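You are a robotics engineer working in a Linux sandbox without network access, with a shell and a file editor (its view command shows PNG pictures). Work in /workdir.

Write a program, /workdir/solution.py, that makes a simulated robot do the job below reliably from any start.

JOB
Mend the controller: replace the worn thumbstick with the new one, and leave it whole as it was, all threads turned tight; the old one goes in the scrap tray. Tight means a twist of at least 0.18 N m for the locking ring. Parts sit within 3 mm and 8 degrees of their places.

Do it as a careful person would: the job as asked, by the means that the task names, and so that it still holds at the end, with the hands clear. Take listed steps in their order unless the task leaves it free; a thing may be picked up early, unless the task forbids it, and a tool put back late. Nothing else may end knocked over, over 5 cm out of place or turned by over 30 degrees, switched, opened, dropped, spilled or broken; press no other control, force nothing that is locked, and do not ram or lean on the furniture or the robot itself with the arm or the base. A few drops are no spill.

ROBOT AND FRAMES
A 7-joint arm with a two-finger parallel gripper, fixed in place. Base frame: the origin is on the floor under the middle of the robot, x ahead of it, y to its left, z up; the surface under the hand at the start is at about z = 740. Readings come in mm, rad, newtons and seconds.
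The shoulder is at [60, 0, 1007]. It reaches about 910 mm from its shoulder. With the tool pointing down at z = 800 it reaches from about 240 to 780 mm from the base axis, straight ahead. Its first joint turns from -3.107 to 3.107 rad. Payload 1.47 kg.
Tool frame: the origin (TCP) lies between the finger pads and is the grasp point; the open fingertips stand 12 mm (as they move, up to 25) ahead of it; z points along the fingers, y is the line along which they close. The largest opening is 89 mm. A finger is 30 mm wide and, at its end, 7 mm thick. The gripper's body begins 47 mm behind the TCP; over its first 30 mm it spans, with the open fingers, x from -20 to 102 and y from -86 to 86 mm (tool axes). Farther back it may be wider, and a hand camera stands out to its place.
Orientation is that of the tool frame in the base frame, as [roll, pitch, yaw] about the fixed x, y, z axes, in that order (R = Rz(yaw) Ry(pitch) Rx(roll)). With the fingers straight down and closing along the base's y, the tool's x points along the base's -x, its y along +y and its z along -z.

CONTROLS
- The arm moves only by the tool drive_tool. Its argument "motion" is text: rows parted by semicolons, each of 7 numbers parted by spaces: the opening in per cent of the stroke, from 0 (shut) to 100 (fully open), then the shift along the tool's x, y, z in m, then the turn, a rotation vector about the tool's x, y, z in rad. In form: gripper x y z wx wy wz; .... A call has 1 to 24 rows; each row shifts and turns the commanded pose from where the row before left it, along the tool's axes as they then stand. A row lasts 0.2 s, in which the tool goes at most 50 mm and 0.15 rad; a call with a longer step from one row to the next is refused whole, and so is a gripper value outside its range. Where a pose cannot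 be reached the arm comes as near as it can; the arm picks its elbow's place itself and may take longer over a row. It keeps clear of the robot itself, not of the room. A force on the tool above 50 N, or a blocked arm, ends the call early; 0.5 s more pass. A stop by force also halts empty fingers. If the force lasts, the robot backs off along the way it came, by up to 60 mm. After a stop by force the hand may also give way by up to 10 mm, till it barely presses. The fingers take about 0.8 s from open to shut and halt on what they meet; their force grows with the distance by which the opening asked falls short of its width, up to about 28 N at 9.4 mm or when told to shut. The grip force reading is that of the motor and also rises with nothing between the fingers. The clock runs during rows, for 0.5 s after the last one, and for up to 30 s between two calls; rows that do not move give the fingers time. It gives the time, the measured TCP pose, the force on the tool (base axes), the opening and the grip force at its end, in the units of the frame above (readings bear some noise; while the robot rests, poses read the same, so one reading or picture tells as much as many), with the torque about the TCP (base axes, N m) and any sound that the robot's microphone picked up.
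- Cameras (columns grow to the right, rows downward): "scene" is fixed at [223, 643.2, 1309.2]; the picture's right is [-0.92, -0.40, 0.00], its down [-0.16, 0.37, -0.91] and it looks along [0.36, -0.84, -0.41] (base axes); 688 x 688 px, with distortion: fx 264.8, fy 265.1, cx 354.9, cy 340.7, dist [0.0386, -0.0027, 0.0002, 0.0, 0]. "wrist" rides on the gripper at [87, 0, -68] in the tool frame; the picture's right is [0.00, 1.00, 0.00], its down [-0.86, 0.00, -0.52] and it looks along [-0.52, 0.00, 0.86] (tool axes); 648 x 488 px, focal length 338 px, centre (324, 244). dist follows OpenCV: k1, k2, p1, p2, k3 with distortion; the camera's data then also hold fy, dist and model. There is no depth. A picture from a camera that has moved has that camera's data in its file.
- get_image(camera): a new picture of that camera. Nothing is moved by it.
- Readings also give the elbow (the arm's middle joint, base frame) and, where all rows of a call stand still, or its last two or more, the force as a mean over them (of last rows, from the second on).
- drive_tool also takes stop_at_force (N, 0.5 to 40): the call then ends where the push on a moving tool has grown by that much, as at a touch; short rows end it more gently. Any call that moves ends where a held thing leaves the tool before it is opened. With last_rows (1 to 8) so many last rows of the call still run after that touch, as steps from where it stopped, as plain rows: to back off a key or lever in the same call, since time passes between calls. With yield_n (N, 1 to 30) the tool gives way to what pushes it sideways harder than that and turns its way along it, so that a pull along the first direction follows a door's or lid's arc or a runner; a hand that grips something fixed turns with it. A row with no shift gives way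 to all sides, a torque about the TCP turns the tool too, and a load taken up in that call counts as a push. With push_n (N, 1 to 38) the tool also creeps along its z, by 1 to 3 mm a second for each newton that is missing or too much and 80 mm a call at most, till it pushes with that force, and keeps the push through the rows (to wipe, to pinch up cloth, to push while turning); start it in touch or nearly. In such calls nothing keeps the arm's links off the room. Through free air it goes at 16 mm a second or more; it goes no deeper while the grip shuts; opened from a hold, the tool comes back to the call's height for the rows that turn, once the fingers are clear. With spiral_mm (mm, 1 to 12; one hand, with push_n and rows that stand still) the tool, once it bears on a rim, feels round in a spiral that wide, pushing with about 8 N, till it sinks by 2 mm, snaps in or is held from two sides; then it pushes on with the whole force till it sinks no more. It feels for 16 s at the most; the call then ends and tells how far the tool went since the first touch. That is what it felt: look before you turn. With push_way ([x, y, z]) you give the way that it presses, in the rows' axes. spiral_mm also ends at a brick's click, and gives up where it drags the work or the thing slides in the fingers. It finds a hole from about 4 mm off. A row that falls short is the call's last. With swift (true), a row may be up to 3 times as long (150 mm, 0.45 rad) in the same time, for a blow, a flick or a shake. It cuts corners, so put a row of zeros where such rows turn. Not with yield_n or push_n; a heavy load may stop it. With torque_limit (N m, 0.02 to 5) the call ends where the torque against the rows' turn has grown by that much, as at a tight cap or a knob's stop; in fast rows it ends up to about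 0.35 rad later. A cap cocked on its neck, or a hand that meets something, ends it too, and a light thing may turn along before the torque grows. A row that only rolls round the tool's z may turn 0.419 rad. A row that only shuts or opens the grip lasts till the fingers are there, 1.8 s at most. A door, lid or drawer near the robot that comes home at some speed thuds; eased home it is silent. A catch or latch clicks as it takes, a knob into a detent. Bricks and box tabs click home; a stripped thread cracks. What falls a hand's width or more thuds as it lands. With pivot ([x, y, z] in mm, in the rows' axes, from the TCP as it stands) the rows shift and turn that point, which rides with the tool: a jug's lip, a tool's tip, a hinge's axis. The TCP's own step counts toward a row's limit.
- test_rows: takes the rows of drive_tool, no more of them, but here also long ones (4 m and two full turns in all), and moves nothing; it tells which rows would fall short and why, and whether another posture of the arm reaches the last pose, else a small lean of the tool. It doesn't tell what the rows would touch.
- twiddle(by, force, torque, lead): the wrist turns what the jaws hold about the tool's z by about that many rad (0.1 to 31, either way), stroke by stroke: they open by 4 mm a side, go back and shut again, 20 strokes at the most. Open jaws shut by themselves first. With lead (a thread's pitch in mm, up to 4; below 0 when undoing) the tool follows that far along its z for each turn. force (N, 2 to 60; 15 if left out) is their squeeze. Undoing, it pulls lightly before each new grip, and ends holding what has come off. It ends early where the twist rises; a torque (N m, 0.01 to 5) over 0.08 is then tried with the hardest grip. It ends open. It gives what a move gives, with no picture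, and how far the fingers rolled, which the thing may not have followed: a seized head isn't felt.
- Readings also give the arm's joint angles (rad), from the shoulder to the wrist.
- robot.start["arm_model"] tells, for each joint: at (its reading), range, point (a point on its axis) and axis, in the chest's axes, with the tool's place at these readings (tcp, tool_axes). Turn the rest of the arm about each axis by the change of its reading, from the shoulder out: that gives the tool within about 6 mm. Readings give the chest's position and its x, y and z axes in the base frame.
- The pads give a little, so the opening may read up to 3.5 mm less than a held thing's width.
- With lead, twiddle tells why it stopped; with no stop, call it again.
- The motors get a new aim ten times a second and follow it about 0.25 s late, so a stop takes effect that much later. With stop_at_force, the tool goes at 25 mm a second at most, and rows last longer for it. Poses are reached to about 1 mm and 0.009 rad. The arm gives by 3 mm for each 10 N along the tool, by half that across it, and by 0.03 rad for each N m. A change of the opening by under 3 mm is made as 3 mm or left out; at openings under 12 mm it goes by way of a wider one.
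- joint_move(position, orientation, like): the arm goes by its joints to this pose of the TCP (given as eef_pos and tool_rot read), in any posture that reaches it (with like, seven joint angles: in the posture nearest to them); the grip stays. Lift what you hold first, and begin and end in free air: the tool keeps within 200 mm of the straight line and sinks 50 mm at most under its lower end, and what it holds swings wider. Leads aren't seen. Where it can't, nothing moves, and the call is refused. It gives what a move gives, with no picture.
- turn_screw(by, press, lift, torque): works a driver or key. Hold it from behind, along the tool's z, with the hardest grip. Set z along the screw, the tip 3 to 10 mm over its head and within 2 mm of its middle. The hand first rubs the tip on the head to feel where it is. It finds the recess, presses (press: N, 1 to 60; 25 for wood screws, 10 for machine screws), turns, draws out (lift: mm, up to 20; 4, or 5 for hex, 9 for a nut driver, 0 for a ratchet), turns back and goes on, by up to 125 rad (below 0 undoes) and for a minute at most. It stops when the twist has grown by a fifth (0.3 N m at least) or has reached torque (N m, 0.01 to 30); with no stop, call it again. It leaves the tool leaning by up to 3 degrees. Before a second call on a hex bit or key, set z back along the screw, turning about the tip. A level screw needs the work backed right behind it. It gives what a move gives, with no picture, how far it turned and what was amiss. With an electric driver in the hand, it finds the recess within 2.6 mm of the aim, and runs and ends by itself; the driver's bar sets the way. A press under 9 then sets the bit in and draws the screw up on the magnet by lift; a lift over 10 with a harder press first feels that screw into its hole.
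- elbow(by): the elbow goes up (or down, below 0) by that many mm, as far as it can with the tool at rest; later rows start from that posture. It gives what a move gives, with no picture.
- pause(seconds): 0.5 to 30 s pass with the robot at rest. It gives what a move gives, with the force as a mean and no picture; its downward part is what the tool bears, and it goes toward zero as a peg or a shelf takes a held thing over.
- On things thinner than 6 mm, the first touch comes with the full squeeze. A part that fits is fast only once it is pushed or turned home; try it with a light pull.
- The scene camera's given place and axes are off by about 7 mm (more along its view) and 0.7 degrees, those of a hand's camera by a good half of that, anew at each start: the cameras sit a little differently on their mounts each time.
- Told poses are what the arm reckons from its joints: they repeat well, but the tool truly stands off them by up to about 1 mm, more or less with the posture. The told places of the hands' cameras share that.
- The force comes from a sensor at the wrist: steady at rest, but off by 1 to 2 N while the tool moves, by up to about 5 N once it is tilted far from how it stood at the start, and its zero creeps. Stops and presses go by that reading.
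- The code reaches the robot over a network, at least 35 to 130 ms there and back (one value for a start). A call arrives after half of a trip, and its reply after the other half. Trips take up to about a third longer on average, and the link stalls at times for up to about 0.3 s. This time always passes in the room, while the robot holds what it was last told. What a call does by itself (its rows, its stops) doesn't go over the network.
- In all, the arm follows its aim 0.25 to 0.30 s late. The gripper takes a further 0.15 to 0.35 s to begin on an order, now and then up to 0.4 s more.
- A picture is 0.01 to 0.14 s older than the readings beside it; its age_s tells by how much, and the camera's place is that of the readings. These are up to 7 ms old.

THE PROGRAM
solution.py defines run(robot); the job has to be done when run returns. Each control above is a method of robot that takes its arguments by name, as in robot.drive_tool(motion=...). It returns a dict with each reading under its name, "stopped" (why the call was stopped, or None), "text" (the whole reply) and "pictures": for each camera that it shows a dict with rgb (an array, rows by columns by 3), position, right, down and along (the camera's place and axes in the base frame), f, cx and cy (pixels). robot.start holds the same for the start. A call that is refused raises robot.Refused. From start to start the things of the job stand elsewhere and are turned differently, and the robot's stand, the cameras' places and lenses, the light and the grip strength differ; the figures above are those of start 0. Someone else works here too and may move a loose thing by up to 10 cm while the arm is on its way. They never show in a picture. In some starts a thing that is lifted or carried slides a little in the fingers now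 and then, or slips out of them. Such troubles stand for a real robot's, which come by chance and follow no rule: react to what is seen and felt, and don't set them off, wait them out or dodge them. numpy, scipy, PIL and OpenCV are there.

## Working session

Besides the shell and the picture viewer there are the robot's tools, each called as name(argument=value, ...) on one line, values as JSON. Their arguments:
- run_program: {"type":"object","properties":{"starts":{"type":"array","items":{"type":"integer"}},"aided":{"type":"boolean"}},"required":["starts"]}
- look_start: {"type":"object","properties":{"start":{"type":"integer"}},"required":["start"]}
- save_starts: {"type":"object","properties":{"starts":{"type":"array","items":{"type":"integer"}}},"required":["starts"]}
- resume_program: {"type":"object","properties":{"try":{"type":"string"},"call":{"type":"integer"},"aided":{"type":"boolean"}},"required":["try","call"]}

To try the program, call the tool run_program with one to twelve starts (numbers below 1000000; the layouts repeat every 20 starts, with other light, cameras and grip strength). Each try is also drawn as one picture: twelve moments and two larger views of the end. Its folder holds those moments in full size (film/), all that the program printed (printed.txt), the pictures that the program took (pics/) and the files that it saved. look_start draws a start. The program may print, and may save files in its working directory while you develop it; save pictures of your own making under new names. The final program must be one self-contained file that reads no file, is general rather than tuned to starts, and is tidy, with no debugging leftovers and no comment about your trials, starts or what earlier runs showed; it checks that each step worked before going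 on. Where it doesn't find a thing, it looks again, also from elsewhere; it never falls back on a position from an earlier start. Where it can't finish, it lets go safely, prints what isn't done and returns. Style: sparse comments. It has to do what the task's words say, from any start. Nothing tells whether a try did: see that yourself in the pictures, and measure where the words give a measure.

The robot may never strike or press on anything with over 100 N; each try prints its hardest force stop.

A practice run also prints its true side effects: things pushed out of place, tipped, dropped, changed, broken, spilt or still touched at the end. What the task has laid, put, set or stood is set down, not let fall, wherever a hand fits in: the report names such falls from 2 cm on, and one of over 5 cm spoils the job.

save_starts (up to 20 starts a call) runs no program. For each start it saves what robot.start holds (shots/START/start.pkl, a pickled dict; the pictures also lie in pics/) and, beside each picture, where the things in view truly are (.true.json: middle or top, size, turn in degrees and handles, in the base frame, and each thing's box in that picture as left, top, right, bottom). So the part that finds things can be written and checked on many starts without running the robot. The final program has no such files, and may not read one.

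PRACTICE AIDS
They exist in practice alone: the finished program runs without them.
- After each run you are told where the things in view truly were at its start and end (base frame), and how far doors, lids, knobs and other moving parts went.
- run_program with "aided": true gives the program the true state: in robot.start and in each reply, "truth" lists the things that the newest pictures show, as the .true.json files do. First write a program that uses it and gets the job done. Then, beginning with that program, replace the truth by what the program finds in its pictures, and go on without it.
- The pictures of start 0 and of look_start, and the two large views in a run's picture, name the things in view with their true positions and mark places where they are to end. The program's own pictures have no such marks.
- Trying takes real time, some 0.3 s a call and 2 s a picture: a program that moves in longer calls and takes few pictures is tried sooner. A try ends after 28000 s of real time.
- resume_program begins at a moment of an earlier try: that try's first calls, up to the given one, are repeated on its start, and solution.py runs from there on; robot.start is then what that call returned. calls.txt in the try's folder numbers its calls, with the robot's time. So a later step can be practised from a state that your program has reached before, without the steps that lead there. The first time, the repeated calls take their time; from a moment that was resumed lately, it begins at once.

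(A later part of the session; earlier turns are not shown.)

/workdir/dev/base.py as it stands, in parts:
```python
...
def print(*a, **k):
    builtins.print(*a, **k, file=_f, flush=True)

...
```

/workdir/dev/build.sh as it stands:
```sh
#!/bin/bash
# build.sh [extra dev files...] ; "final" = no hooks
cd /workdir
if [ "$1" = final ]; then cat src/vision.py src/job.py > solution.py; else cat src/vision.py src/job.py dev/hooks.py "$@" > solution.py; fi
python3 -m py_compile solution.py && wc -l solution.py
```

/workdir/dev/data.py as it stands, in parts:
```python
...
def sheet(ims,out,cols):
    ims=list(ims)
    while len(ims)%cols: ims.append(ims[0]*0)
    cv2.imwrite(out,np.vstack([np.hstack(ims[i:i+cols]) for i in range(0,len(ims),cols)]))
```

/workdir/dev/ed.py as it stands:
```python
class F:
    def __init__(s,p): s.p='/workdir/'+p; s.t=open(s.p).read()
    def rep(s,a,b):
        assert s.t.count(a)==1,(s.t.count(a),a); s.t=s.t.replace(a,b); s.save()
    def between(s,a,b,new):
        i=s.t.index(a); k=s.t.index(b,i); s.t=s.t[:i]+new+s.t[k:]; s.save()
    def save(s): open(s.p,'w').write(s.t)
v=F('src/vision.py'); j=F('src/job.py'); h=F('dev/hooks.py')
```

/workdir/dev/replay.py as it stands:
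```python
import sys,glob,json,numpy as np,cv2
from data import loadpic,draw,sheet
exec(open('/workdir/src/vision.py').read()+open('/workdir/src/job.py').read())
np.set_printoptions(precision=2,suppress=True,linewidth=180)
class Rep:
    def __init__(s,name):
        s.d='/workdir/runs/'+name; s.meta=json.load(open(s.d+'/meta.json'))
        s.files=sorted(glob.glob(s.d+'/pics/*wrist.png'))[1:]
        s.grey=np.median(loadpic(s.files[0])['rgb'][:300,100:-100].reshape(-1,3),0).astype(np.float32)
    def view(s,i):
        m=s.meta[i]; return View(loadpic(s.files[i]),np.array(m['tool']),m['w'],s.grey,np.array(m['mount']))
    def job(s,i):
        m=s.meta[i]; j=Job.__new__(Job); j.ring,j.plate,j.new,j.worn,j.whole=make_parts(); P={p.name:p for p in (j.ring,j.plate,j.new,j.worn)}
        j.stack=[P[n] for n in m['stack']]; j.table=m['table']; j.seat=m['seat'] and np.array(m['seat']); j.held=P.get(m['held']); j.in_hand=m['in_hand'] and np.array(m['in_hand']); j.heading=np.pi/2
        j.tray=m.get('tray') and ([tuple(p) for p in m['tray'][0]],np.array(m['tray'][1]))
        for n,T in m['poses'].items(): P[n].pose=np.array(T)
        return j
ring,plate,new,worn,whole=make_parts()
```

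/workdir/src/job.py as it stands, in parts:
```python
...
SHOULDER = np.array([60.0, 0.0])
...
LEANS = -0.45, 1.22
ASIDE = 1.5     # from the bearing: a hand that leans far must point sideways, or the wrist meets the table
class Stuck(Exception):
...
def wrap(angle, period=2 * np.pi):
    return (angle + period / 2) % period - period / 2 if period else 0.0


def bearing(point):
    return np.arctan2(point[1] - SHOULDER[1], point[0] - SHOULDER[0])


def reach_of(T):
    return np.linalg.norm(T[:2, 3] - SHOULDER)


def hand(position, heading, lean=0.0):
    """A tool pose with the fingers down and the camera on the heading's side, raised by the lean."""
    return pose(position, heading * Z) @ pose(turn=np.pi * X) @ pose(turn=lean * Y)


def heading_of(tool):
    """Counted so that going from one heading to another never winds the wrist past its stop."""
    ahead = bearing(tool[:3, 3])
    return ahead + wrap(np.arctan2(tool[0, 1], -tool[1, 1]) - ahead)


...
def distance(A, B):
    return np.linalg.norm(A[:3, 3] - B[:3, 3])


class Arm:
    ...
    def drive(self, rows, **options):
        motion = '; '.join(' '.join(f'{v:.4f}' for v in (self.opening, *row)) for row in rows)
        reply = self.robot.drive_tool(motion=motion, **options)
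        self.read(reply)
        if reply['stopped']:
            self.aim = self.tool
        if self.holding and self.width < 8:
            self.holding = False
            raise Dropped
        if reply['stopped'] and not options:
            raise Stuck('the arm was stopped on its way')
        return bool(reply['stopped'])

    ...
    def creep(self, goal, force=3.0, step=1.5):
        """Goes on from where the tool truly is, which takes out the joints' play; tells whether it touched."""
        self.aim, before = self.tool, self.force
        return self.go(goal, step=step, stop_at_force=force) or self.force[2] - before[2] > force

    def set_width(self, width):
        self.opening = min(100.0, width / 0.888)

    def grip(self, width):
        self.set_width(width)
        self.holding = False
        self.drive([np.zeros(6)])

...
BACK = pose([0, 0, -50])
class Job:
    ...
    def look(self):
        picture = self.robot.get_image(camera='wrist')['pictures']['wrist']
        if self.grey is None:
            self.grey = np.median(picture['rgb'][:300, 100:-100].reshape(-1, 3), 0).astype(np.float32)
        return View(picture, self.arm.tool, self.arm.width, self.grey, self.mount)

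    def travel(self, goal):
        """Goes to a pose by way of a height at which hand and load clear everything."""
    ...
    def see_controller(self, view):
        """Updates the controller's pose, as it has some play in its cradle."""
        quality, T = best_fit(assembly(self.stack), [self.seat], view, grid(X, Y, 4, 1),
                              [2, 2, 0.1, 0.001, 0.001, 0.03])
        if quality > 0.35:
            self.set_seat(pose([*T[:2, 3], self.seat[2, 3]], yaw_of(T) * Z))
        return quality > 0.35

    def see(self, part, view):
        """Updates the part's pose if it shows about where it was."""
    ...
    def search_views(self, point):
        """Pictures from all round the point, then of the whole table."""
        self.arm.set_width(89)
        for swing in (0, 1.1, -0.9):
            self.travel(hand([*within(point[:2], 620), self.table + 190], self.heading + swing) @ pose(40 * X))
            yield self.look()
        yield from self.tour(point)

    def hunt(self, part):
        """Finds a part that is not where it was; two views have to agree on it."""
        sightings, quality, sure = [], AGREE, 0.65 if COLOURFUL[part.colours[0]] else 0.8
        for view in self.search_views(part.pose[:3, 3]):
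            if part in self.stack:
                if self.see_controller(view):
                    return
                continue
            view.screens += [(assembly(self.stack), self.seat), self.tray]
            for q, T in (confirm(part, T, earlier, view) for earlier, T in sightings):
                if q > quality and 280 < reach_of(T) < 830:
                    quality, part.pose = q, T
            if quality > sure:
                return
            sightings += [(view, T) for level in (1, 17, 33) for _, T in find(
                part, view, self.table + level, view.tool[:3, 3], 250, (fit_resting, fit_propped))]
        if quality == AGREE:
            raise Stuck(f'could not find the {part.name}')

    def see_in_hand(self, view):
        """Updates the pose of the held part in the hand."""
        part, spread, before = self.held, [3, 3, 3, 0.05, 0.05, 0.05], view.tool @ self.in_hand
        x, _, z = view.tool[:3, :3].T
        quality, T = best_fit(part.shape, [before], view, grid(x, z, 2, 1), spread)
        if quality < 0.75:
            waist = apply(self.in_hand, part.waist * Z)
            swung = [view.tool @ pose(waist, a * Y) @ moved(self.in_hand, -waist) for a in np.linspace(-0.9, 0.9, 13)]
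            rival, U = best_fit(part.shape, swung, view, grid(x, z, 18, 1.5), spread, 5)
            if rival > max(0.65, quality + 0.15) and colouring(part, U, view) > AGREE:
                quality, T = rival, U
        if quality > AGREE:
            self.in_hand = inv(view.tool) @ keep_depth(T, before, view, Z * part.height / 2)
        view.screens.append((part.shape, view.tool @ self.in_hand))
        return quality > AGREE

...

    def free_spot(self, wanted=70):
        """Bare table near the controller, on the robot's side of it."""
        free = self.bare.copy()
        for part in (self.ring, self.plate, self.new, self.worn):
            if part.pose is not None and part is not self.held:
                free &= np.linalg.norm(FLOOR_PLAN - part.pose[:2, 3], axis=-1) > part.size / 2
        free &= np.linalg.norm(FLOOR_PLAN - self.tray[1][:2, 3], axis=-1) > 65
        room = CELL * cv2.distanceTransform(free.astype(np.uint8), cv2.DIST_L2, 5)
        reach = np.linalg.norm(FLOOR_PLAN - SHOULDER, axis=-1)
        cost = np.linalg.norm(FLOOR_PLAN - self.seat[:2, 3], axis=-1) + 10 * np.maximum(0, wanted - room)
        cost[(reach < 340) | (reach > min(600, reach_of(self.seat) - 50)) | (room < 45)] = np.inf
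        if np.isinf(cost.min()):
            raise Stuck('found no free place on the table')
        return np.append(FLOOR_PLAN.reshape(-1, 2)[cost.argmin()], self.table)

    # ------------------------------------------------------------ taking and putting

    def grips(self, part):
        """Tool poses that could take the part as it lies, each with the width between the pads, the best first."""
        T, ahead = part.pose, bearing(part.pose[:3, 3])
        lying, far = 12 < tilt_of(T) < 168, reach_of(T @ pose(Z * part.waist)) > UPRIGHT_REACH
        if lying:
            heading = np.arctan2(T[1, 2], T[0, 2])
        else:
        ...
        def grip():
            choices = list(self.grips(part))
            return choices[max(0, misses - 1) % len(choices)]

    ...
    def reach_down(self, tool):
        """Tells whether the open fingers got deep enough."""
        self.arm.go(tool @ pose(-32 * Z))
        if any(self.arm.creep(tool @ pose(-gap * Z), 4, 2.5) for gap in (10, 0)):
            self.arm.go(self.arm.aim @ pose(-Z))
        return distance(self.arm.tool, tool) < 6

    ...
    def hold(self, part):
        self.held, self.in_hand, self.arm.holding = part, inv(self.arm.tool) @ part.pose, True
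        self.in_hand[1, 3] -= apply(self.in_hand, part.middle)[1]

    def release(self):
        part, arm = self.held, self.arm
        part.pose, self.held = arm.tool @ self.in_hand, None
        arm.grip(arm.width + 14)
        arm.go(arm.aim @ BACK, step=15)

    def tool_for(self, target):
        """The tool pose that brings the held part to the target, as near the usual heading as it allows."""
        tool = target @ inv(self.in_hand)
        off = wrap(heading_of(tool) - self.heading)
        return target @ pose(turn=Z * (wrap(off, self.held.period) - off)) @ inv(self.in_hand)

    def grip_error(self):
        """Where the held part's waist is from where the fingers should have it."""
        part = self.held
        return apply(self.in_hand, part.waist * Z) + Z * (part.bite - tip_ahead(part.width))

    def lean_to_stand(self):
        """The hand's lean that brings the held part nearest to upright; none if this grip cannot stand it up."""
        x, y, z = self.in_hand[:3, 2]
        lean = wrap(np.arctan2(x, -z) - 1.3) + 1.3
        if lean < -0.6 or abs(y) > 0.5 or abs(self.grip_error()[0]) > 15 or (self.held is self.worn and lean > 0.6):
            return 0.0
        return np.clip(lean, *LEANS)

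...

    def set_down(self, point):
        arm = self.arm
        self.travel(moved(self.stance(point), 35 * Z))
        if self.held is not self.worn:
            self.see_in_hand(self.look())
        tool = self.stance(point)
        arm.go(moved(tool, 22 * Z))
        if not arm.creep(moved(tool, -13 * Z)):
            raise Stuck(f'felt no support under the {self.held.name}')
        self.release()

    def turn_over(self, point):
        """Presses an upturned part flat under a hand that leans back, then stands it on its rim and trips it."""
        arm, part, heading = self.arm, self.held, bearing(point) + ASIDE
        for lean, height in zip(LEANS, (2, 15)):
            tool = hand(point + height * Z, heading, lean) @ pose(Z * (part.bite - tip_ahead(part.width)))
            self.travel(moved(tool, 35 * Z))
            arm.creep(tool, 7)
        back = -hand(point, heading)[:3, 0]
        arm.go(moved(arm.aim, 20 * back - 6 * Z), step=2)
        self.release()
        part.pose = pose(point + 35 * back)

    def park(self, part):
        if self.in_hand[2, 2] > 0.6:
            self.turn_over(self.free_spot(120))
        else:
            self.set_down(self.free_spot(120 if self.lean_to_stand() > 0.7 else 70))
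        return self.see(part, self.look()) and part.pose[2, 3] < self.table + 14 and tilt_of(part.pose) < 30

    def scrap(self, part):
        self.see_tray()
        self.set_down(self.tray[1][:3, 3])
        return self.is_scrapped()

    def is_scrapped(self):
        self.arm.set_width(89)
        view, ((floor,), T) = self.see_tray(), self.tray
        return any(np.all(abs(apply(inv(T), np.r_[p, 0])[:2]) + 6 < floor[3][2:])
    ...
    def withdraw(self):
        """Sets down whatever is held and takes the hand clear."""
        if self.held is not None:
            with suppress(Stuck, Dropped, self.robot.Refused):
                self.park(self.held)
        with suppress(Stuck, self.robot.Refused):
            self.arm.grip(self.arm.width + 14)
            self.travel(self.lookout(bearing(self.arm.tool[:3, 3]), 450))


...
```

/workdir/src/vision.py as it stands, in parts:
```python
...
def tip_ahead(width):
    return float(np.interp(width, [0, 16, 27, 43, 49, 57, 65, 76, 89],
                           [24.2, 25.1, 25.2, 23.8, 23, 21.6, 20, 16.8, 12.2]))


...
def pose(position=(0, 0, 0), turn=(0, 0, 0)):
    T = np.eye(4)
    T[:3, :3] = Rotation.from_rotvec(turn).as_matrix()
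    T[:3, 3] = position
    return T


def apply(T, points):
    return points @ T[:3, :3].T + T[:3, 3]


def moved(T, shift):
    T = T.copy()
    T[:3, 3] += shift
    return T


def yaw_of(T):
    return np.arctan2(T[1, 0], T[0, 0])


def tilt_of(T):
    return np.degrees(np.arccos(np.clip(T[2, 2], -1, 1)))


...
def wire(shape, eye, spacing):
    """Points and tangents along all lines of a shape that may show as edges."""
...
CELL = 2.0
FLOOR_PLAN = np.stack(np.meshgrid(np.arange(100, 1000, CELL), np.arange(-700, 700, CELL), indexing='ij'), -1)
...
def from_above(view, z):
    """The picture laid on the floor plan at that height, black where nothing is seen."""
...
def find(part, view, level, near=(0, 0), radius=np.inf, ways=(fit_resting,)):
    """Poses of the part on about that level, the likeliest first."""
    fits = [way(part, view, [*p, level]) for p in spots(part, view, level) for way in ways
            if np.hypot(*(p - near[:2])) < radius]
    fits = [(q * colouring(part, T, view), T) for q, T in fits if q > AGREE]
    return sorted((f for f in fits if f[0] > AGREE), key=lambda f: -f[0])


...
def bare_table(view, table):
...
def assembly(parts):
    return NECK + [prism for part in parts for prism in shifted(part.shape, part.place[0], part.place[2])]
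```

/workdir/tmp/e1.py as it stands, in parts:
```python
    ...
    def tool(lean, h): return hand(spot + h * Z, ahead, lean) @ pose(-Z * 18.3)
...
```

```bash
cd /workdir/dev; cat > e_tmp.py <<'E'
from ed import *
j.rep("""        if self.holding and self.width < 8:
""","""        if self.holding and (self.width < 8 or 'left the tool' in (reply['stopped'] or '')):
""")
j.between('    def hunt(self, part):','    def see_in_hand(','''    def hunt(self, part):
        """Finds a part that is not where it was; two views have to agree on it, less closely as the search goes on."""
        sightings, quality, best = [], 0.0, None
        for count, view in enumerate(self.search_views(part.pose[:3, 3])):
            if part in self.stack:
                if self.see_controller(view):
                    return
                continue
            view.screens += [(assembly(self.stack), self.seat), self.tray]
            for q, T in (confirm(part, T, earlier, view) for earlier, T in sightings):
                on_neck = distance(T, self.seat) < 30 and tilt_of(T) > 60 and part is self.plate
                if q > quality and 280 < reach_of(T) < 830 and not on_neck:
                    quality, best = q, T
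            if quality > max(0.58, 0.78 - 0.04 * count):
                part.pose = best
                return
            sightings += [(view, T) for level in (1, 17, 33) for _, T in find(
                part, view, self.table + level, view.tool[:3, 3], 250, (fit_resting, fit_propped))]
        raise Stuck(f'could not find the {part.name}')

''')
j.between('    def free_spot(','    # ------------------------------------------------------------ taking and putting','''    def free_spot(self, leaning=False):
        """Bare table near the controller, on the robot's side of it; a leaning hand needs a lane of it."""
        free = self.bare.copy()
        for part in (self.ring, self.plate, self.new, self.worn):
            if part.pose is not None and part is not self.held:
                free &= np.linalg.norm(FLOOR_PLAN - part.pose[:2, 3], axis=-1) > part.size / 2
        free &= np.linalg.norm(FLOOR_PLAN - self.tray[1][:2, 3], axis=-1) > 65
        room = CELL * cv2.distanceTransform(free.astype(np.uint8), cv2.DIST_L2, 5)
        if leaning:
            heading = bearing(FLOOR_PLAN.T).T + ASIDE
            way = np.dstack([np.sin(heading), np.cos(heading)])
            cells = (FLOOR_PLAN - FLOOR_PLAN[0, 0])[..., ::-1]
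            room = np.min([cv2.remap(room, np.float32((cells + along * way) / CELL), None, cv2.INTER_NEAREST)
                           for along in (-200, -140, -70, 0, 70)], 0) - 25
        reach = np.linalg.norm(FLOOR_PLAN - SHOULDER, axis=-1)
        cost = np.linalg.norm(FLOOR_PLAN - self.seat[:2, 3], axis=-1) + 10 * np.maximum(0, 70 - room)
        cost[(reach < 340) | (reach > min(600, reach_of(self.seat) - 50)) | (room < 45)] = np.inf
        if np.isinf(cost.min()):
            raise Stuck('found no free place on the table')
        return np.append(FLOOR_PLAN.reshape(-1, 2)[cost.argmin()], self.table)

''')
j.between('    def turn_over(','    def scrap(','''    def turn_over(self, point):
        """Takes an upturned part anew with a hand that leans back, then stands it on its rim and trips it."""
        arm, part, heading, width = self.arm, self.held, bearing(point) + ASIDE, self.arm.width
        low, high = (hand(point + height * Z, heading, lean) @ pose(-Z * (tip_ahead(width) - 4))
                     for lean, height in zip(LEANS, (9.5, 15)))
        self.travel(moved(low, 30 * Z))
        arm.creep(low)
        arm.grip(width + 8)
        arm.creep(low)
        arm.grip(0)
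        arm.holding = True
        self.travel(moved(high, 35 * Z))
        arm.creep(high)
        arm.grip(width - 2)
        back = -hand(point, heading)[:3, 0]
        arm.go(moved(arm.aim, 18 * back - 7 * Z), step=2)
        self.release()
        part.pose = pose(point + 35 * back)

    def park(self, part):
        if self.in_hand[2, 2] > 0.6:
            self.turn_over(self.free_spot(leaning=True))
        else:
            self.set_down(self.free_spot(leaning=self.lean_to_stand() > 0.7))
        return self.see(part, self.look()) and part.pose[2, 3] < self.table + 14 and tilt_of(part.pose) < 30

''')
E
python3 e_tmp.py; cat > mkresume.py <<'E'
# mkresume.py RUN PIC 'statements'  -> x_res.py (restores the job's state as at that picture)
from replay import *
import base64,zlib
R=Rep(sys.argv[1]); m=R.meta[int(sys.argv[2])]
bare=np.zeros(FLOOR_PLAN.shape[:2],bool)
for i,k in enumerate(R.meta):
    if k['tool'][2][3]<1000: break
    bare|=bare_table(R.view(i),740)
m={k:v for k,v in m.items() if k!='truth'}
body='\n'.join('        '+l for l in sys.argv[3].split('\n'))
open('x_res.py','w').write('''
def _steps(s):
    import base64, zlib
    m = %r
    s.bare = np.unpackbits(np.frombuffer(zlib.decompress(base64.b64decode(%r)), np.uint8))[:s.bare.size].reshape(s.bare.shape) > 0
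    s.grey = np.array(%r, np.float32); s.mount = np.array(m['mount']); s.table = m['table']; s.seat = np.array(m['seat'])
    P = {p.name: p for p in (s.ring, s.plate, s.new, s.worn)}
    s.stack = [P[n] for n in m['stack']]; s.held = P.get(m['held']); s.in_hand = m['in_hand'] and np.array(m['in_hand'])
    s.tray = ([tuple(p) for p in m['tray'][0]], np.array(m['tray'][1]))
    for n, T in m['poses'].items(): P[n].pose = np.array(T)
    s.arm.set_width(0 if s.held else s.arm.width); s.arm.holding = bool(s.held)
    def show(tag, p):
        s.look(); t = _T.get(p.name); _b.print(tag, s.arm.tool[:3, 3], s.arm.force, s.arm.width, t and (t['centre'], t['tilt']))
    def go():
%s
    return [('resumed', go)]
Job.steps = _steps
'''%(m,base64.b64encode(zlib.compress(np.packbits(bare).tobytes(),9)).decode(),R.grey.tolist(),body))
print('call',m['call'])
E
export OMP_NUM_THREADS=1 OPENBLAS_NUM_THREADS=1; python3 - <<'E'
from replay import *
for n in (13,5,17,2,11,16,9,12,14,15,18,19):
    R=Rep('027_start%d'%n); j=R.job(8); j.bare=np.zeros(FLOOR_PLAN.shape[:2],bool)
    if n==17: continue
    for i,k in enumerate(R.meta):
        if k['tool'][2][3]<1000: break
        j.bare|=bare_table(R.view(i),740)
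    j.held=j.plate
    try: p=j.free_spot(True); print(n,j.seat[:2,3],j.ring.pose[:2,3],p,np.linalg.norm(p[:2]-SHOULDER),np.degrees(bearing(p)))
    except Stuck as e: print(n,e)
E
```

```text
13 found no free place on the table
5 [674.86 150.07] [704.8   32.19] [364.  232.  740.3] 382.4133888869478 37.34934904464059
2 found no free place on the table
11 [725.77 200.29] [618.46  63.03] [414.  222.  740.2] 417.85164831552356 32.09259132873416
16 found no free place on the table
9 found no free place on the table
12 found no free place on the table
14 found no free place on the table
15 found no free place on the table
18 found no free place on the table
19 [724.94 199.89] [724.14 188.59] [472.  208.  740.2] 461.5278973149944 26.787126729771455
```

```bash
cd /workdir/dev; cat > e_tmp.py <<'E'
from ed import *
j.rep("for along in (-200, -140, -70, 0, 70)], 0) - 25","for along in (-200, -140, -70, 0, 70)], 0)")
j.rep("10 * np.maximum(0, 70 - room)","10 * np.maximum(0, 70 + 25 * leaning - room)")
E
python3 e_tmp.py; export OMP_NUM_THREADS=1 OPENBLAS_NUM_THREADS=1; python3 - <<'E'
from replay import *
ims=[]
for n in (13,5,2,11,16,9,12,14,15,18,19):
    R=Rep('027_start%d'%n); j=R.job(8); j.bare=np.zeros(FLOOR_PLAN.shape[:2],bool); col=np.zeros((*j.bare.shape,3))
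    for i,k in enumerate(R.meta):
        if k['tool'][2][3]<1000: break
        j.bare|=bare_table(R.view(i),740); p=from_above(R.view(i),740); col=np.where(col.sum(-1,keepdims=True)>0,col,p)
    j.held=j.plate
    im=np.clip(col*110+j.bare[...,None]*[0,40,0],0,255).astype(np.uint8)[:,:,::-1].copy()
    px=lambda p: tuple(((p[:2]-FLOOR_PLAN[0,0])/2)[::-1].astype(int).tolist())
    cv2.circle(im,px(j.ring.pose[:2,3]),14,(0,128,255),-1)
    try:
        p=j.free_spot(True); h=bearing(p)+ASIDE
        for a in (-200,-140,-70,0,70): cv2.circle(im,px(p[:2]+a*np.array([np.cos(h),np.sin(h)])),22,(0,255,255) if a else (0,0,255),1)
    except Stuck as e: print(n,e)
    ims.append(im[:380,300:][::-1,::-1].copy())
sheet(ims,'/workdir/tmp/a.png',4)
E
```

```text
(no output)
```

View /workdir/tmp/a.png

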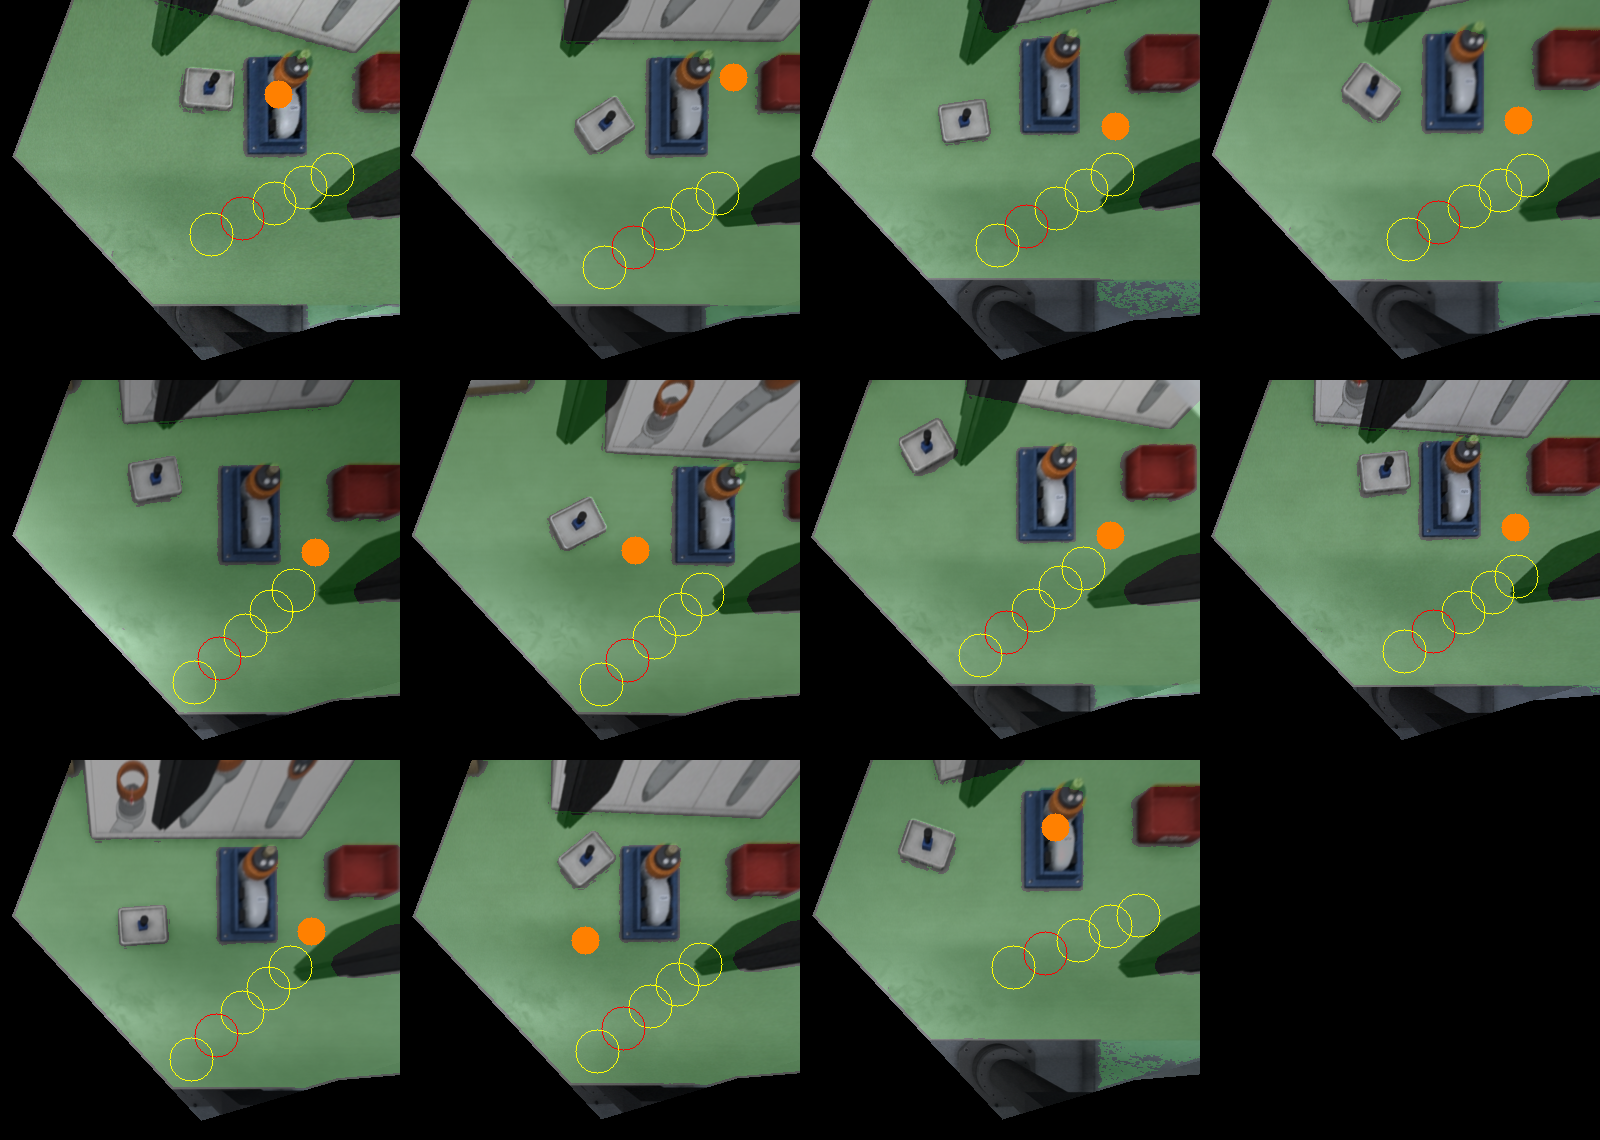

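```bash
cd /workdir/dev; export OMP_NUM_THREADS=1 OPENBLAS_NUM_THREADS=1; cat > x_show.py <<'E'

_to = Job.turn_over
def _to2(s, point):
    p, arm = s.held, s.arm
    def wrapf(n):
        f = getattr(Arm, n)
        def g(*a, **k):
            r = f(arm, *a, **k); s.look(); t = _T.get(p.name)
            _b.print(n, r, arm.tool[:3, 3].round(0), arm.force, arm.width, t and (t['centre'], t['tilt'])); return r
        setattr(arm, n, g)
    for n in ('creep', 'grip'): wrapf(n)
    try: _to(s, point)
    finally: del arm.creep, arm.grip
Job.turn_over = _to2
E
python3 mkresume.py 027_start5 29 's.handle(s.plate, s.park); show("end", s.plate)'; ./build.sh dev/x_res.py dev/x_show.py
```

```text
call 129
1288 solution.py
```

resume_program(try="027_start5", call=128, aided=true)

```text
start 5: the program ran to its end; ended at 367 s after 37 calls; force stops 0; side effects: none; picture: runs/028_start5/film.png
truly, at the start (base frame, mm): new thumbstick middle [601.0, 295.0, 759.0], turned -51.0 degrees; face plate middle [675.0, 150.0, 784.0], turned -90.0 degrees; locking ring middle [675.0, 150.0, 777.0], turned -90.0 degrees; worn thumbstick middle [680.0, 150.0, 785.0], turned -90.0 degrees; scrap tray top [675.0, -70.0, 744.0], turned -90.0 degrees; controller body middle [637.0, 150.0, 763.0], turned -90.0 degrees; scrap tray middle [675.0, -70.0, 752.0], turned -90.0 degrees; spares tray middle [601.0, 295.0, 746.0], turned -57.0 degrees
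truly, at the end (base frame, mm): new thumbstick middle [600.0, 297.0, 759.0], turned -52.0 degrees; face plate middle [477.0, 144.0, 749.0], turned -25.0 degrees; locking ring middle [566.0, 15.0, 746.0], turned 120.0 degrees; worn thumbstick middle [680.0, 150.0, 785.0], turned -88.0 degrees; scrap tray top [675.0, -71.0, 744.0], turned -91.0 degrees; controller body middle [637.0, 150.0, 763.0], turned -89.0 degrees; spares tray middle [600.0, 297.0, 746.0], turned -58.0 degrees; scrap tray middle [675.0, -71.0, 752.0], turned -91.0 degrees; leaflet middle [864.0, 158.0, 873.0], turned -91.0 degrees
end [474.1 141.7 821.7] [-0.6 -0.1 -0.5] 56.4 ([477.0, 144.0, 749.0], 0)
The controller is mended.
```

```bash
cd /workdir; grep -v 'confirm\| pic ' runs/028_start5/log.txt | sed 's/array//g; s/ q \[.*\]//' | tr -s ' '| cut -c1-170 | head -60
```

```text
PICK face plate
 #1 t312 [550.3, 260.7, 851.9] [3.137, -0.004, 1.306] e [ 0.1 0.3 -0.4] F [-0.3, 0.4, -0.5] T [-0.07, -0.04, 0.0] w 58.8 
 #2 t313 [549.7, 261.9, 852.0] [3.14, 0.0, 1.279] e [ 0.1 0.4 -0.3] F [-0.2, 0.0, 0.1] T [-0.01, -0.04, 0.0] w 58.8 
 #3 t314 [549.8, 261.9, 816.4] [3.14, 0.0, 1.279] e [ 0.2 0.4 -0.5] F [-0.2, 0.3, 0.1] T [-0.05, -0.04, 0.0] w 58.4 
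 see face plate True [0.91] ('[551.4 263.7 759.2] y-15.0 t175.0', 'ERR [0.7 0.2 2.3] yaw 40.0 tilt 175.0/175')
 #5 t315 [551.1, 263.8, 800.6] [3.14, 0.0, 1.271] e [0.5 0.7 0.3] F [-0.2, -0.4, 0.1] T [0.06, -0.03, 0.0] w 58.8 
 #6 t318 [550.2, 263.2, 777.7] [3.14, 0.0, 1.271] e [-0.4 0.1 -0.6] F [-0.1, 0.2, 0.0] T [-0.04, -0.01, 0.0] w 58.4 stop_at_force=4 
 #7 t319 [550.9, 263.2, 773.1] [3.141, 0.002, 1.269] e [0.3 0.1 4.8] F [-0.4, 0.6, 1.1] T [-0.1, -0.04, 0.01] w 58.8 stop_at_force=4 STOP stopped in row 4: touche
 #8 t320 [549.9, 262.7, 774.2] [3.141, 0.002, 1.269] e [-1. -0.5 0.1] F [-0.1, 0.3, -0.1] T [-0.07, -0.01, 0.0] w 58.8 
 reach_down True [] 5.9
 see face plate True [0.78, 0.67] ('[551.4 263.4 759. ] y-15.4 t174.7', 'ERR [ 0.7 -0.1 2. ] yaw 39.6 tilt 174.7/175')
 #10 t322 [551.1, 262.7, 775.7] [3.14, 0.004, 1.268] e [ 0.2 -0.5 1.6] F [-0.22, -0.19, 1.65] T [-0.1, -0.06, 0.0] w 46.8 
 hold face plate [] (([ 0. , -0.1, 7.6]), 'ERR [0.2 0.8 1. ] yaw 38.6 tilt 174.7/174')
PARK face plate
TURN_OVER
 #11 t324 [550.4, 262.7, 852.2] [-3.14, 0.0, 1.269] e [-0.4 -0.5 -0.1] F [-0.3, 0.1, 0.1] T [-0.03, -0.06, 0.0] w 44.9 
 #12 t326 [359.8, 239.6, 852.7] [-3.136, 0.449, 2.164] e [ 0.4 -1.4 0.4] F [-0.3, 0.0, 0.0] T [-0.01, -0.06, 0.02] w 33.5 STOP stopped in row 10: the held thing left the 
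!! turn_over Dropped 
!! park face plate Dropped 
HUNT face plate
 #13 t329 [360.6, 278.9, 929.7] [3.14, -0.001, 1.571] e [ 0.8 -0.7 -0.6] F [-0.5, 0.3, -0.1] T [-0.05, -0.08, 0.0] w 88.8 
 #15 t339 [324.3, 257.7, 930.4] [3.14, 0.0, 2.67] e [ 0.1 -0.1 0.1] F [-0.2, 0.3, 0.0] T [-0.05, -0.03, 0.0] w 88.8 
 hunt face plate [0.99, 0.99, 0.17, 0.3, 0.27, 0.54, 1.0, 1.0] ('[302.8 192.2 740.3] y178.3 t0.6', 'ERR [-0.2 -0.9 0.3] yaw -0.7 tilt 0.6/0')
PICK face plate
 #17 t341 [302.7, 192.3, 852.1] [3.14, -0.002, 2.67] e [-0.1 0.2 -0.2] F [-0.2, 0.1, -0.3] T [-0.04, -0.03, 0.0] w 58.8 
 #18 t342 [303.0, 192.4, 821.7] [-3.141, -0.002, 2.67] e [0.2 0.3 0.3] F [-0.2, 0.1, -0.2] T [-0.02, -0.04, 0.0] w 58.8 
 see face plate True [0.94] ('[303.1 192.1 740.7] y179.4 t0.3', 'ERR [ 0.1 -0.8 0.7] yaw 0.4 tilt 0.3/0')
 #20 t342 [302.7, 192.3, 803.9] [-3.141, -0.002, 2.67] e [-0.3 0.1 0.1] F [-0.2, 0.2, -0.4] T [-0.04, -0.03, 0.01] w 58.8 
 #21 t345 [303.0, 192.2, 781.4] [3.14, -0.002, 2.67] e [-0.1 -0. -0.3] F [-0.1, 0.3, -0.1] T [-0.06, -0.01, 0.0] w 58.8 stop_at_force=4 
 #22 t346 [304.1, 192.7, 771.8] [3.14, 0.0, 2.67] e [1. 0.5 0.1] F [-0.3, -0.1, -0.2] T [0.02, -0.05, 0.0] w 58.8 stop_at_force=4 
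 reach_down True [] 1.2
 see face plate True [0.87, 0.86] ('[303.3 192.2 740.5] y179.1 t0.4', 'ERR [ 0.3 -0.7 0.5] yaw 0.1 tilt 0.4/0')
 #24 t348 [304.0, 192.6, 771.8] [3.14, 0.0, 2.67] e [0.9 0.4 0.1] F [-0.36, 0.04, -0.31] T [0.01, -0.05, 0.0] w 42.4 
 hold face plate [] (([0.3, 0. , 0.4]), 'ERR [ 0.8 -0.2 0.3] yaw 0.1 tilt 0.4/0')
PARK face plate
 #25 t350 [303.1, 192.9, 851.9] [3.14, 0.0, 2.67] e [ 0. 0.7 -0.4] F [-0.7, 0.1, -0.1] T [-0.03, -0.11, 0.0] w 42.4 
 #26 t354 [476.2, 142.9, 851.7] [3.138, -0.005, 0.674] e [ 0.3 0.8 -0.6] F [-0.8, 0.2, -0.2] T [-0.06, -0.13, 0.0] w 42.4 
 #27 t355 [476.2, 143.1, 807.0] [3.138, -0.007, 0.677] e [0.3 1. 0. ] F [-0.1, -0.3, -0.1] T [0.03, -0.03, 0.01] w 42.4 
 see_in_hand True [0.83] (([0.7, 0.5, 0.8]), ([1.2, 0.4]), 'ERR [ 0.2 -0.9 0.1] yaw -0.9 tilt 0.8/0')
 #29 t356 [475.1, 142.7, 794.4] [-3.141, -0.026, 0.677] e [0.1 0.6 0. ] F [-0.6, -0.1, -0.2] T [-0.01, -0.08, 0.0] w 42.4 
 #30 t360 [475.7, 143.1, 771.9] [3.14, -0.025, 0.669] e [ 0.6 0.9 12.5] F [-0.1, 0.3, 0.2] T [-0.06, -0.05, 0.01] w 42.4 stop_at_force=3.0 STOP stopped in row 18: touch
 #31 t361 [475.6, 143.1, 771.9] [3.14, -0.026, 0.668] e [-0.1 0. 0. ] F [-0.14, 0.23, -0.08] T [-0.04, -0.03, 0.01] w 56.4 
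 #32 t362 [474.1, 141.7, 821.7] [3.141, -0.019, 0.667] e [-0.6 -0.7 -0.2] F [-0.6, -0.1, -0.5] T [0.01, -0.1, 0.0] w 56.4 
 see face plate True [0.91] ('[476.9 143.9 740.3] y63.3 t0.6', 'ERR [-0.1 -0.2 0.3] yaw -1.7 tilt 0.6/0')
 = park True
WITHDRAW
 #35 t364 [474.3, 141.8, 821.6] [3.141, -0.019, 0.667] e [-0.4 -0.6 -0.3] F [-0.28, -0.06, -0.44] T [0.0, -0.07, 0.0] w 70.5 
 #36 t365 [474.4, 141.9, 852.1] [3.141, -0.021, 0.667] e [-0.3 -0.5 -0.2] F [-0.3, 0.1, -0.8] T [-0.03, -0.05, -0.01] w 70.5 
 #37 t367 [485.6, 146.4, 1030.8] [-3.14, 0.002, 1.817] e [-0.2 0.7 0.5] F [-0.2, 0.3, -0.2] T [-0.05, -0.02, -0.01] w 70.5 
cpu 9
```

```bash
cd /workdir/dev; export OMP_NUM_THREADS=1 OPENBLAS_NUM_THREADS=1; cat > e_tmp.py <<'E'
from ed import *
j.between("        if lying:\n            heading = np.arctan2","        ways = [","""        heading = np.arctan2(T[1, 2], T[0, 2])
        if far and not lying:
            heading = ahead
        elif tilt_of(T) >= 168:
            heading = self.heading + wrap(heading - self.heading, np.pi)
        elif not lying:
            heading = self.heading + np.clip(wrap(yaw_of(T) - yaw_of(self.seat), part.period), -0.9, 1.1)
""")
E
python3 e_tmp.py; ./build.sh dev/x_res.py dev/x_show.py
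```

```text
1291 solution.py
```

resume_program(try="027_start5", call=128, aided=true)

```text
start 5: the program ran to its end; ended at 1314 s after 379 calls; force stops 0; side effects: none; picture: runs/029_start5/film.png
truly, at the start (base frame, mm): new thumbstick middle [601.0, 295.0, 759.0], turned -51.0 degrees; face plate middle [675.0, 150.0, 784.0], turned -90.0 degrees; locking ring middle [675.0, 150.0, 777.0], turned -90.0 degrees; worn thumbstick middle [680.0, 150.0, 785.0], turned -90.0 degrees; scrap tray top [675.0, -70.0, 744.0], turned -90.0 degrees; controller body middle [637.0, 150.0, 763.0], turned -90.0 degrees; scrap tray middle [675.0, -70.0, 752.0], turned -90.0 degrees; spares tray middle [601.0, 295.0, 746.0], turned -57.0 degrees
truly, at the end (base frame, mm): new thumbstick middle [601.0, 295.0, 759.0], turned -51.0 degrees; locking ring middle [566.0, 15.0, 746.0], turned 120.0 degrees; worn thumbstick middle [680.0, 150.0, 785.0], turned -88.0 degrees; scrap tray top [675.0, -71.0, 744.0], turned -91.0 degrees
3 -0.6] 48.4 ([363.0, 234.0, 767.0], 89)
grip None [374. 218. 764.] [-0.53  0.38  1.76] 48.4 ([363.0, 234.0, 767.0], 89)
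grip None [384. 208. 762.] [-0.18 -0.36 -0.2 ] 62.8 ([352.0, 257.0, 748.0], 176)
creep True [360. 241. 774.] [-0.6  0.2  0.1] 48.4 ([364.0, 234.0, 756.0], 151)
grip None [360. 241. 774.] [-0.36  0.29  0.07] 56.4 ([363.0, 234.0, 748.0], 176)
creep False [360. 240. 767.] [0.  0.6 0. ] 56.4 ([357.0, 242.0, 748.0], 176)
grip None [360. 240. 767.] [-0.08  0.27  0.26] 48.4 ([357.0, 245.0, 749.0], 175)
creep True [374. 219. 763.] [-0.8  0.9  0.8] 48.4 ([364.0, 235.0, 769.0], 90)
grip None [373. 219. 763.] [-0.2   0.16  0.28] 48.4 ([364.0, 235.0, 770.0], 90)
grip None [384. 207. 763.] [-0.69  0.15  1.15] 62.8 ([355.0, 255.0, 748.0], 176)
creep True [360. 241. 774.] [-0.1  0.1 -0.3] 48.4 ([365.0, 234.0, 756.0], 150)
grip None [360. 241. 774.] [ 0.07  0.35 -0.21] 56.4 ([360.0, 237.0, 748.0], 176)
creep False [360. 240. 767.] [-0.2  0.6 -0.2] 56.4 ([356.0, 242.0, 748.0], 176)
grip None [359. 241. 768.] [-0.49  0.22  1.8 ] 47.6 ([356.0, 246.0, 749.0], 175)
creep True [374. 219. 763.] [ 0.2 -0.2 -0.8] 47.6 ([364.0, 235.0, 772.0], 89)
grip None [374. 219. 763.] [-0.25  0.24 -0.03] 46.4 ([341.0, 272.0, 748.0], 176)
grip None [380. 210. 762.] [-0.25  0.22  0.3 ] 60.5 ([331.0, 286.0, 748.0], 176)
creep True [360. 241. 774.] [-0.2  0.4 -0.4] 48.4 ([365.0, 233.0, 756.0], 150)
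grip None [360. 241. 774.] [-0.27  0.36 -0.63] 56.4 ([362.0, 231.0, 748.0], 175)
creep False [359. 241. 768.] [-0.3  0.5 -0.4] 56.4 ([362.0, 231.0, 748.0], 175)
grip None [359. 241. 768.] [-0.1   0.45  0.04] 47.6 ([365.0, 234.0, 749.0], 174)
creep True [374. 219. 770.] [-0.4  0.4  0.4] 47.6 ([363.0, 236.0, 764.0], 89)
grip None [374. 219. 770.] [-0.27  0.38 -0.01] 46.0 ([339.0, 272.0, 748.0], 176)
grip None [384. 204. 764.] [-0.14  0.29 -0.26] 60.5 ([328.0, 283.0, 748.0], 176)
creep True [359. 241. 773.] [-0.5  0.6 -0.6] 48.4 ([364.0, 233.0, 756.0], 150)
grip None [359. 241. 773.] [-0.41  0.49 -0.93] 56.4 ([363.0, 233.0, 748.0], 176)
creep False [360. 241. 767.] [-0.2  0.3 -0.3] 56.4 ([359.0, 238.0, 748.0], 176)
grip None [360. 241. 768.] [-0.29  0.48 -0.33] 48.4 ([360.0, 241.0, 749.0], 175)
creep True [374. 220. 764.] [-2.5  1.1  4.6] 48.4 ([364.0, 235.0, 765.0], 89)
grip None [374. 220. 764.] [-0.35  0.48  0.3 ] 48.4 ([364.0, 235.0, 766.0], 89)
grip None [384. 207. 762.] [-0.17  0.04 -0.34] 62.8 ([352.0, 266.0, 748.0], 176)
Stopped: could not find the face plate. Not done: resumed.
```

```bash
cd /workdir/dev; export OMP_NUM_THREADS=1 OPENBLAS_NUM_THREADS=1; cat > e_tmp.py <<'E'
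from ed import *
j.between('    def lean_to_stand(','    def set_down(','''    def upturned(self):
        return self.in_hand[2, 2] > 0.6 and not self.held.side_grips

    def lean_to_stand(self):
        """The hand's lean that brings the held part nearest to upright; none if this grip cannot stand it up."""
        x, y, z = self.in_hand[:3, 2]
        lean = np.arctan2(x, -z)
        if not -0.6 < lean < (0.6 if self.held is self.worn else 2.2) or abs(y) > 0.5 or abs(self.grip_error()[0]) > 15:
            return 0.0
        return np.clip(lean, *LEANS)

    def needs_lane(self):
        return self.upturned() or self.lean_to_stand() > 0.7

    def stance(self, point):
        """The tool pose that rests the held part on the point."""
        part, ahead, lean = self.held, bearing(point), self.lean_to_stand()
        if self.needs_lane():
            heading = ahead + ASIDE
        elif abs(lean) > 0.2:
            heading = np.clip(heading_of(self.arm.aim), ahead - 0.7, ahead + 0.7)
        else:
            heading = heading_of(self.tool_for(pose(point, yaw_of(self.seat) * Z)))
            heading = np.clip(self.heading + np.clip(wrap(heading - self.heading), -0.9, 1.1), ahead, ahead + 2.8)
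        tool = hand((0, 0, 0), heading, lean)
        body = apply(tool @ self.in_hand, wire(part.shape, X, 3.0)[0])
        return moved(tool, point - np.array([*body.mean(0)[:2], body[:, 2].min()]))

''')
j.between('    def turn_over(','    def scrap(','''    def turn_over(self, part):
        """Takes an upturned part with a hand that leans back, stands it on its rim and trips it."""
        arm, heading = self.arm, heading_of(self.arm.aim)
        point = np.append(apply(part.pose, part.middle)[:2], self.table)
        low, high = (hand(point + height * Z, heading, lean) @ pose([2, 0, 4 - tip_ahead(arm.width - 14)])
                     for lean, height in zip(LEANS, (10, 18)))
        arm.go(low @ BACK)
        if self.reach_down(low):
            arm.grip(0)
            self.hold(part)
            self.travel(moved(high, 35 * Z))
            arm.creep(high)
            arm.go(moved(arm.aim, -18 * hand(point, heading)[:3, 0] - 8 * Z), step=2)
            self.release()

    def park(self, part):
        upturned = self.upturned()
        self.set_down(self.free_spot(self.needs_lane()))
        if upturned and self.see(part, self.look()):
            self.turn_over(part)
        return self.see(part, self.look()) and part.pose[2, 3] < self.table + 14 and tilt_of(part.pose) < 30

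''')
j.rep("""            with suppress(Stuck, Dropped, self.robot.Refused):
                self.park(self.held)
""","""            with suppress(Stuck, Dropped, self.robot.Refused):
                tool = hand(self.free_spot(), self.heading)
                self.travel(moved(tool, 75 * Z))
                self.arm.creep(tool, step=3)
""")
E
python3 e_tmp.py; cat > x_show.py <<'E'

_to = Job.turn_over
def _to2(s, p):
    arm = s.arm
    def wrapf(n):
        f = getattr(Arm, n)
        def g(*a, **k):
            r = f(arm, *a, **k); s.look(); t = _T.get(p.name)
            _b.print(n, r, arm.tool[:3, 3].round(0), arm.force, arm.width, t and (t['centre'], t['tilt'])); return r
        setattr(arm, n, g)
    for n in ('creep', 'grip'): wrapf(n)
    try: _to(s, p)
    finally: del arm.creep, arm.grip
Job.turn_over = _to2
E
python3 mkresume.py 027_start5 29 's.pick(s.plate); s.park(s.plate); show("end", s.plate)'; ./build.sh dev/x_res.py dev/x_show.py
```

```text
call 129
1295 solution.py
```

resume_program(try="027_start5", call=128, aided=true)

```text
start 5: the program ran to its end; ended at 368 s after 42 calls; force stops 0; side effects: none; picture: runs/030_start5/film.png
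truly, at the start (base frame, mm): new thumbstick middle [601.0, 295.0, 759.0], turned -51.0 degrees; face plate middle [675.0, 150.0, 784.0], turned -90.0 degrees; locking ring middle [675.0, 150.0, 777.0], turned -90.0 degrees; worn thumbstick middle [680.0, 150.0, 785.0], turned -90.0 degrees; scrap tray top [675.0, -70.0, 744.0], turned -90.0 degrees; controller body middle [637.0, 150.0, 763.0], turned -90.0 degrees; scrap tray middle [675.0, -70.0, 752.0], turned -90.0 degrees; spares tray middle [601.0, 295.0, 746.0], turned -57.0 degrees
truly, at the end (base frame, mm): new thumbstick middle [601.0, 295.0, 759.0], turned -51.0 degrees; face plate middle [384.0, 207.0, 749.0], turned -142.0 degrees; locking ring middle [566.0, 15.0, 746.0], turned 120.0 degrees; worn thumbstick middle [680.0, 150.0, 785.0], turned -88.0 degrees; scrap tray top [675.0, -71.0, 744.0], turned -91.0 degrees; controller body middle [637.0, 150.0, 763.0], turned -89.0 degrees; spares tray middle [601.0, 295.0, 746.0], turned -57.0 degrees; scrap tray middle [675.0, -71.0, 752.0], turned -91.0 degrees; leaflet middle [864.0, 158.0, 873.0], turned -91.0 degrees
creep False [356. 246. 775.] [ 0.   0.3 -0.3] 62.4 ([365.0, 234.0, 748.0], 175)
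creep False [358. 242. 767.] [-0.5  0.4  0.1] 62.4 ([365.0, 234.0, 748.0], 175)
grip None [358. 242. 768.] [-0.75 -0.1   1.86] 48.4 ([364.0, 234.0, 749.0], 175)
creep True [374. 220. 774.] [-0.6 -0.2  0.9] 48.4 ([363.0, 237.0, 764.0], 89)
grip None [383. 205. 765.] [ 0.02 -0.08  0.95] 62.4 ([384.0, 207.0, 749.0], 0)
end [408.8 165.8 782.1] [-0.5  0.   0.5] 62.4 ([384.0, 207.0, 749.0], 0)
The controller is mended.
```

```bash
cd /workdir/dev; export OMP_NUM_THREADS=1 OPENBLAS_NUM_THREADS=1; python3 mkresume.py 027_start13 23 's.pick(s.ring); _b.print(s.park(s.ring)); show("end", s.ring)'; ./build.sh dev/x_res.py dev/x_show.py
```

```text
call 122
1295 solution.py
```

resume_program(try="027_start13", call=119, aided=true)

```text
start 13: the program ran to its end; ended at 294 s after 51 calls; force stops 0; side effects: none; picture: runs/031_start13/film.png
truly, at the start (base frame, mm): new thumbstick middle [669.0, 284.0, 759.0], turned -89.0 degrees; face plate middle [675.0, 150.0, 784.0], turned -90.0 degrees; locking ring middle [675.0, 150.0, 777.0], turned -90.0 degrees; worn thumbstick middle [680.0, 150.0, 785.0], turned -90.0 degrees; scrap tray top [675.0, -70.0, 744.0], turned -90.0 degrees; controller body middle [637.0, 150.0, 763.0], turned -90.0 degrees; spares tray middle [669.0, 284.0, 746.0], turned -95.0 degrees; scrap tray middle [675.0, -70.0, 752.0], turned -90.0 degrees
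truly, at the end (base frame, mm): new thumbstick middle [669.0, 284.0, 759.0], turned -89.0 degrees; face plate middle [676.0, 151.0, 784.0], turned -86.0 degrees; locking ring middle [507.0, 331.0, 746.0], turned -23.0 degrees; worn thumbstick middle [680.0, 151.0, 785.0], turned -89.0 degrees; scrap tray top [677.0, -70.0, 744.0], turned -90.0 degrees; controller body middle [638.0, 149.0, 763.0], turned -89.0 degrees; spares tray middle [669.0, 284.0, 746.0], turned -95.0 degrees
Stopped: could not take the locking ring. Not done: resumed.
```

```bash
cd /workdir; grep -v 'confirm\| pic ' runs/031_start13/log.txt | sed 's/array//g; s/ q \[.*\]//' | tr -s ' '| cut -c1-140 | head -18
```

```text
PICK locking ring
 #1 t232 [506.7, 329.7, 851.4] [-3.141, 0.0, 1.588] e [-1. -0.5 -0.9] F [-0.1, 0.3, -0.2] T [-0.06, 0.0, 0.01] w 71.8 
 #2 t234 [506.5, 330.6, 852.0] [3.141, 0.0, 0.028] e [-0.9 -0.1 -0.3] F [0.2, 0.3, 0.2] T [-0.05, 0.02, 0.01] w 71.8 
 #3 t236 [507.8, 330.8, 814.8] [3.141, 0.0, 0.026] e [ 0.4 0.1 -0.4] F [0.2, 0.6, 0.5] T [-0.1, 0.04, 0.01] w 71.8 
 see locking ring True [0.92] ('[507.1 331.3 752.7] y-19.8 t179.7', 'ERR [0.1 0.2 0.5] yaw 0.0 tilt 179.7/180')
 #5 t237 [506.7, 330.8, 851.9] [3.141, 0.0, 0.028] e [-0.7 0.1 -0.4] F [0.2, 0.3, -0.3] T [-0.06, 0.03, 0.01] w 71.8 
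 #6 t240 [506.6, 331.3, 851.8] [3.134, 0.002, 1.681] e [-0.5 0.1 -0.5] F [0.2, 0.4, 0.3] T [-0.07, 0.01, 0.01] w 71.8 
 #7 t241 [506.5, 330.8, 815.0] [3.137, 0.002, 1.677] e [-0.6 -0.4 -0.2] F [0.4, 0.5, 0.5] T [-0.08, 0.06, 0.01] w 71.8 
 see locking ring True [0.94] ('[507.3 331.1 752.8] y-20.0 t179.6', 'ERR [0.4 0.1 0.6] yaw 0.0 tilt 179.6/180')
 #9 t242 [507.0, 331.2, 852.6] [3.135, 0.002, 1.677] e [-0.1 -0. 0.3] F [0.3, 0.3, 0.1] T [-0.06, 0.04, 0.01] w 71.8 
 #10 t245 [507.0, 330.9, 851.7] [3.14, 0.002, 0.337] e [-0.4 -0.3 -0.6] F [0.3, 0.6, -0.1] T [-0.09, 0.03, 0.01] w 71.8 
 #11 t246 [507.7, 332.0, 814.6] [3.14, 0.002, 0.341] e [ 0.3 0.8 -0.7] F [0.3, 0.4, 0.4] T [-0.06, 0.04, 0.01] w 71.8 
 see locking ring True [0.94] ('[507. 331.1 752.7] y-21.5 t179.4', 'ERR [0.1 0.1 0.5] yaw 0.0 tilt 179.4/180')
 #13 t247 [506.3, 330.5, 851.7] [-3.141, -0.002, 0.333] e [-1.1 -0.7 -0.6] F [0.4, 0.0, 0.0] T [-0.03, 0.06, 0.0] w 71.8 
 #14 t251 [506.3, 331.0, 851.7] [3.14, 0.007, 2.527] e [-0.8 -0.1 -0.6] F [0.0, 0.2, 0.2] T [-0.05, 0.01, 0.01] w 71.8 
 #15 t252 [506.7, 331.5, 814.3] [3.14, 0.007, 2.526] e [-0.4 0.4 -0.8] F [0.2, 0.6, 0.4] T [-0.1, 0.02, 0.01] w 71.8 
 see locking ring True [0.93] ('[507.5 330.9 753. ] y-22.7 t179.6', 'ERR [ 0.5 -0. 0.8] yaw 0.0 tilt 179.6/180')
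 #17 t253 [506.7, 330.8, 851.9] [3.14, 0.007, 2.526] e [-0.4 -0.3 -0.4] F [0.2, 0.4, 0.0] T [-0.08, 0.02, 0.0] w 71.8 
```

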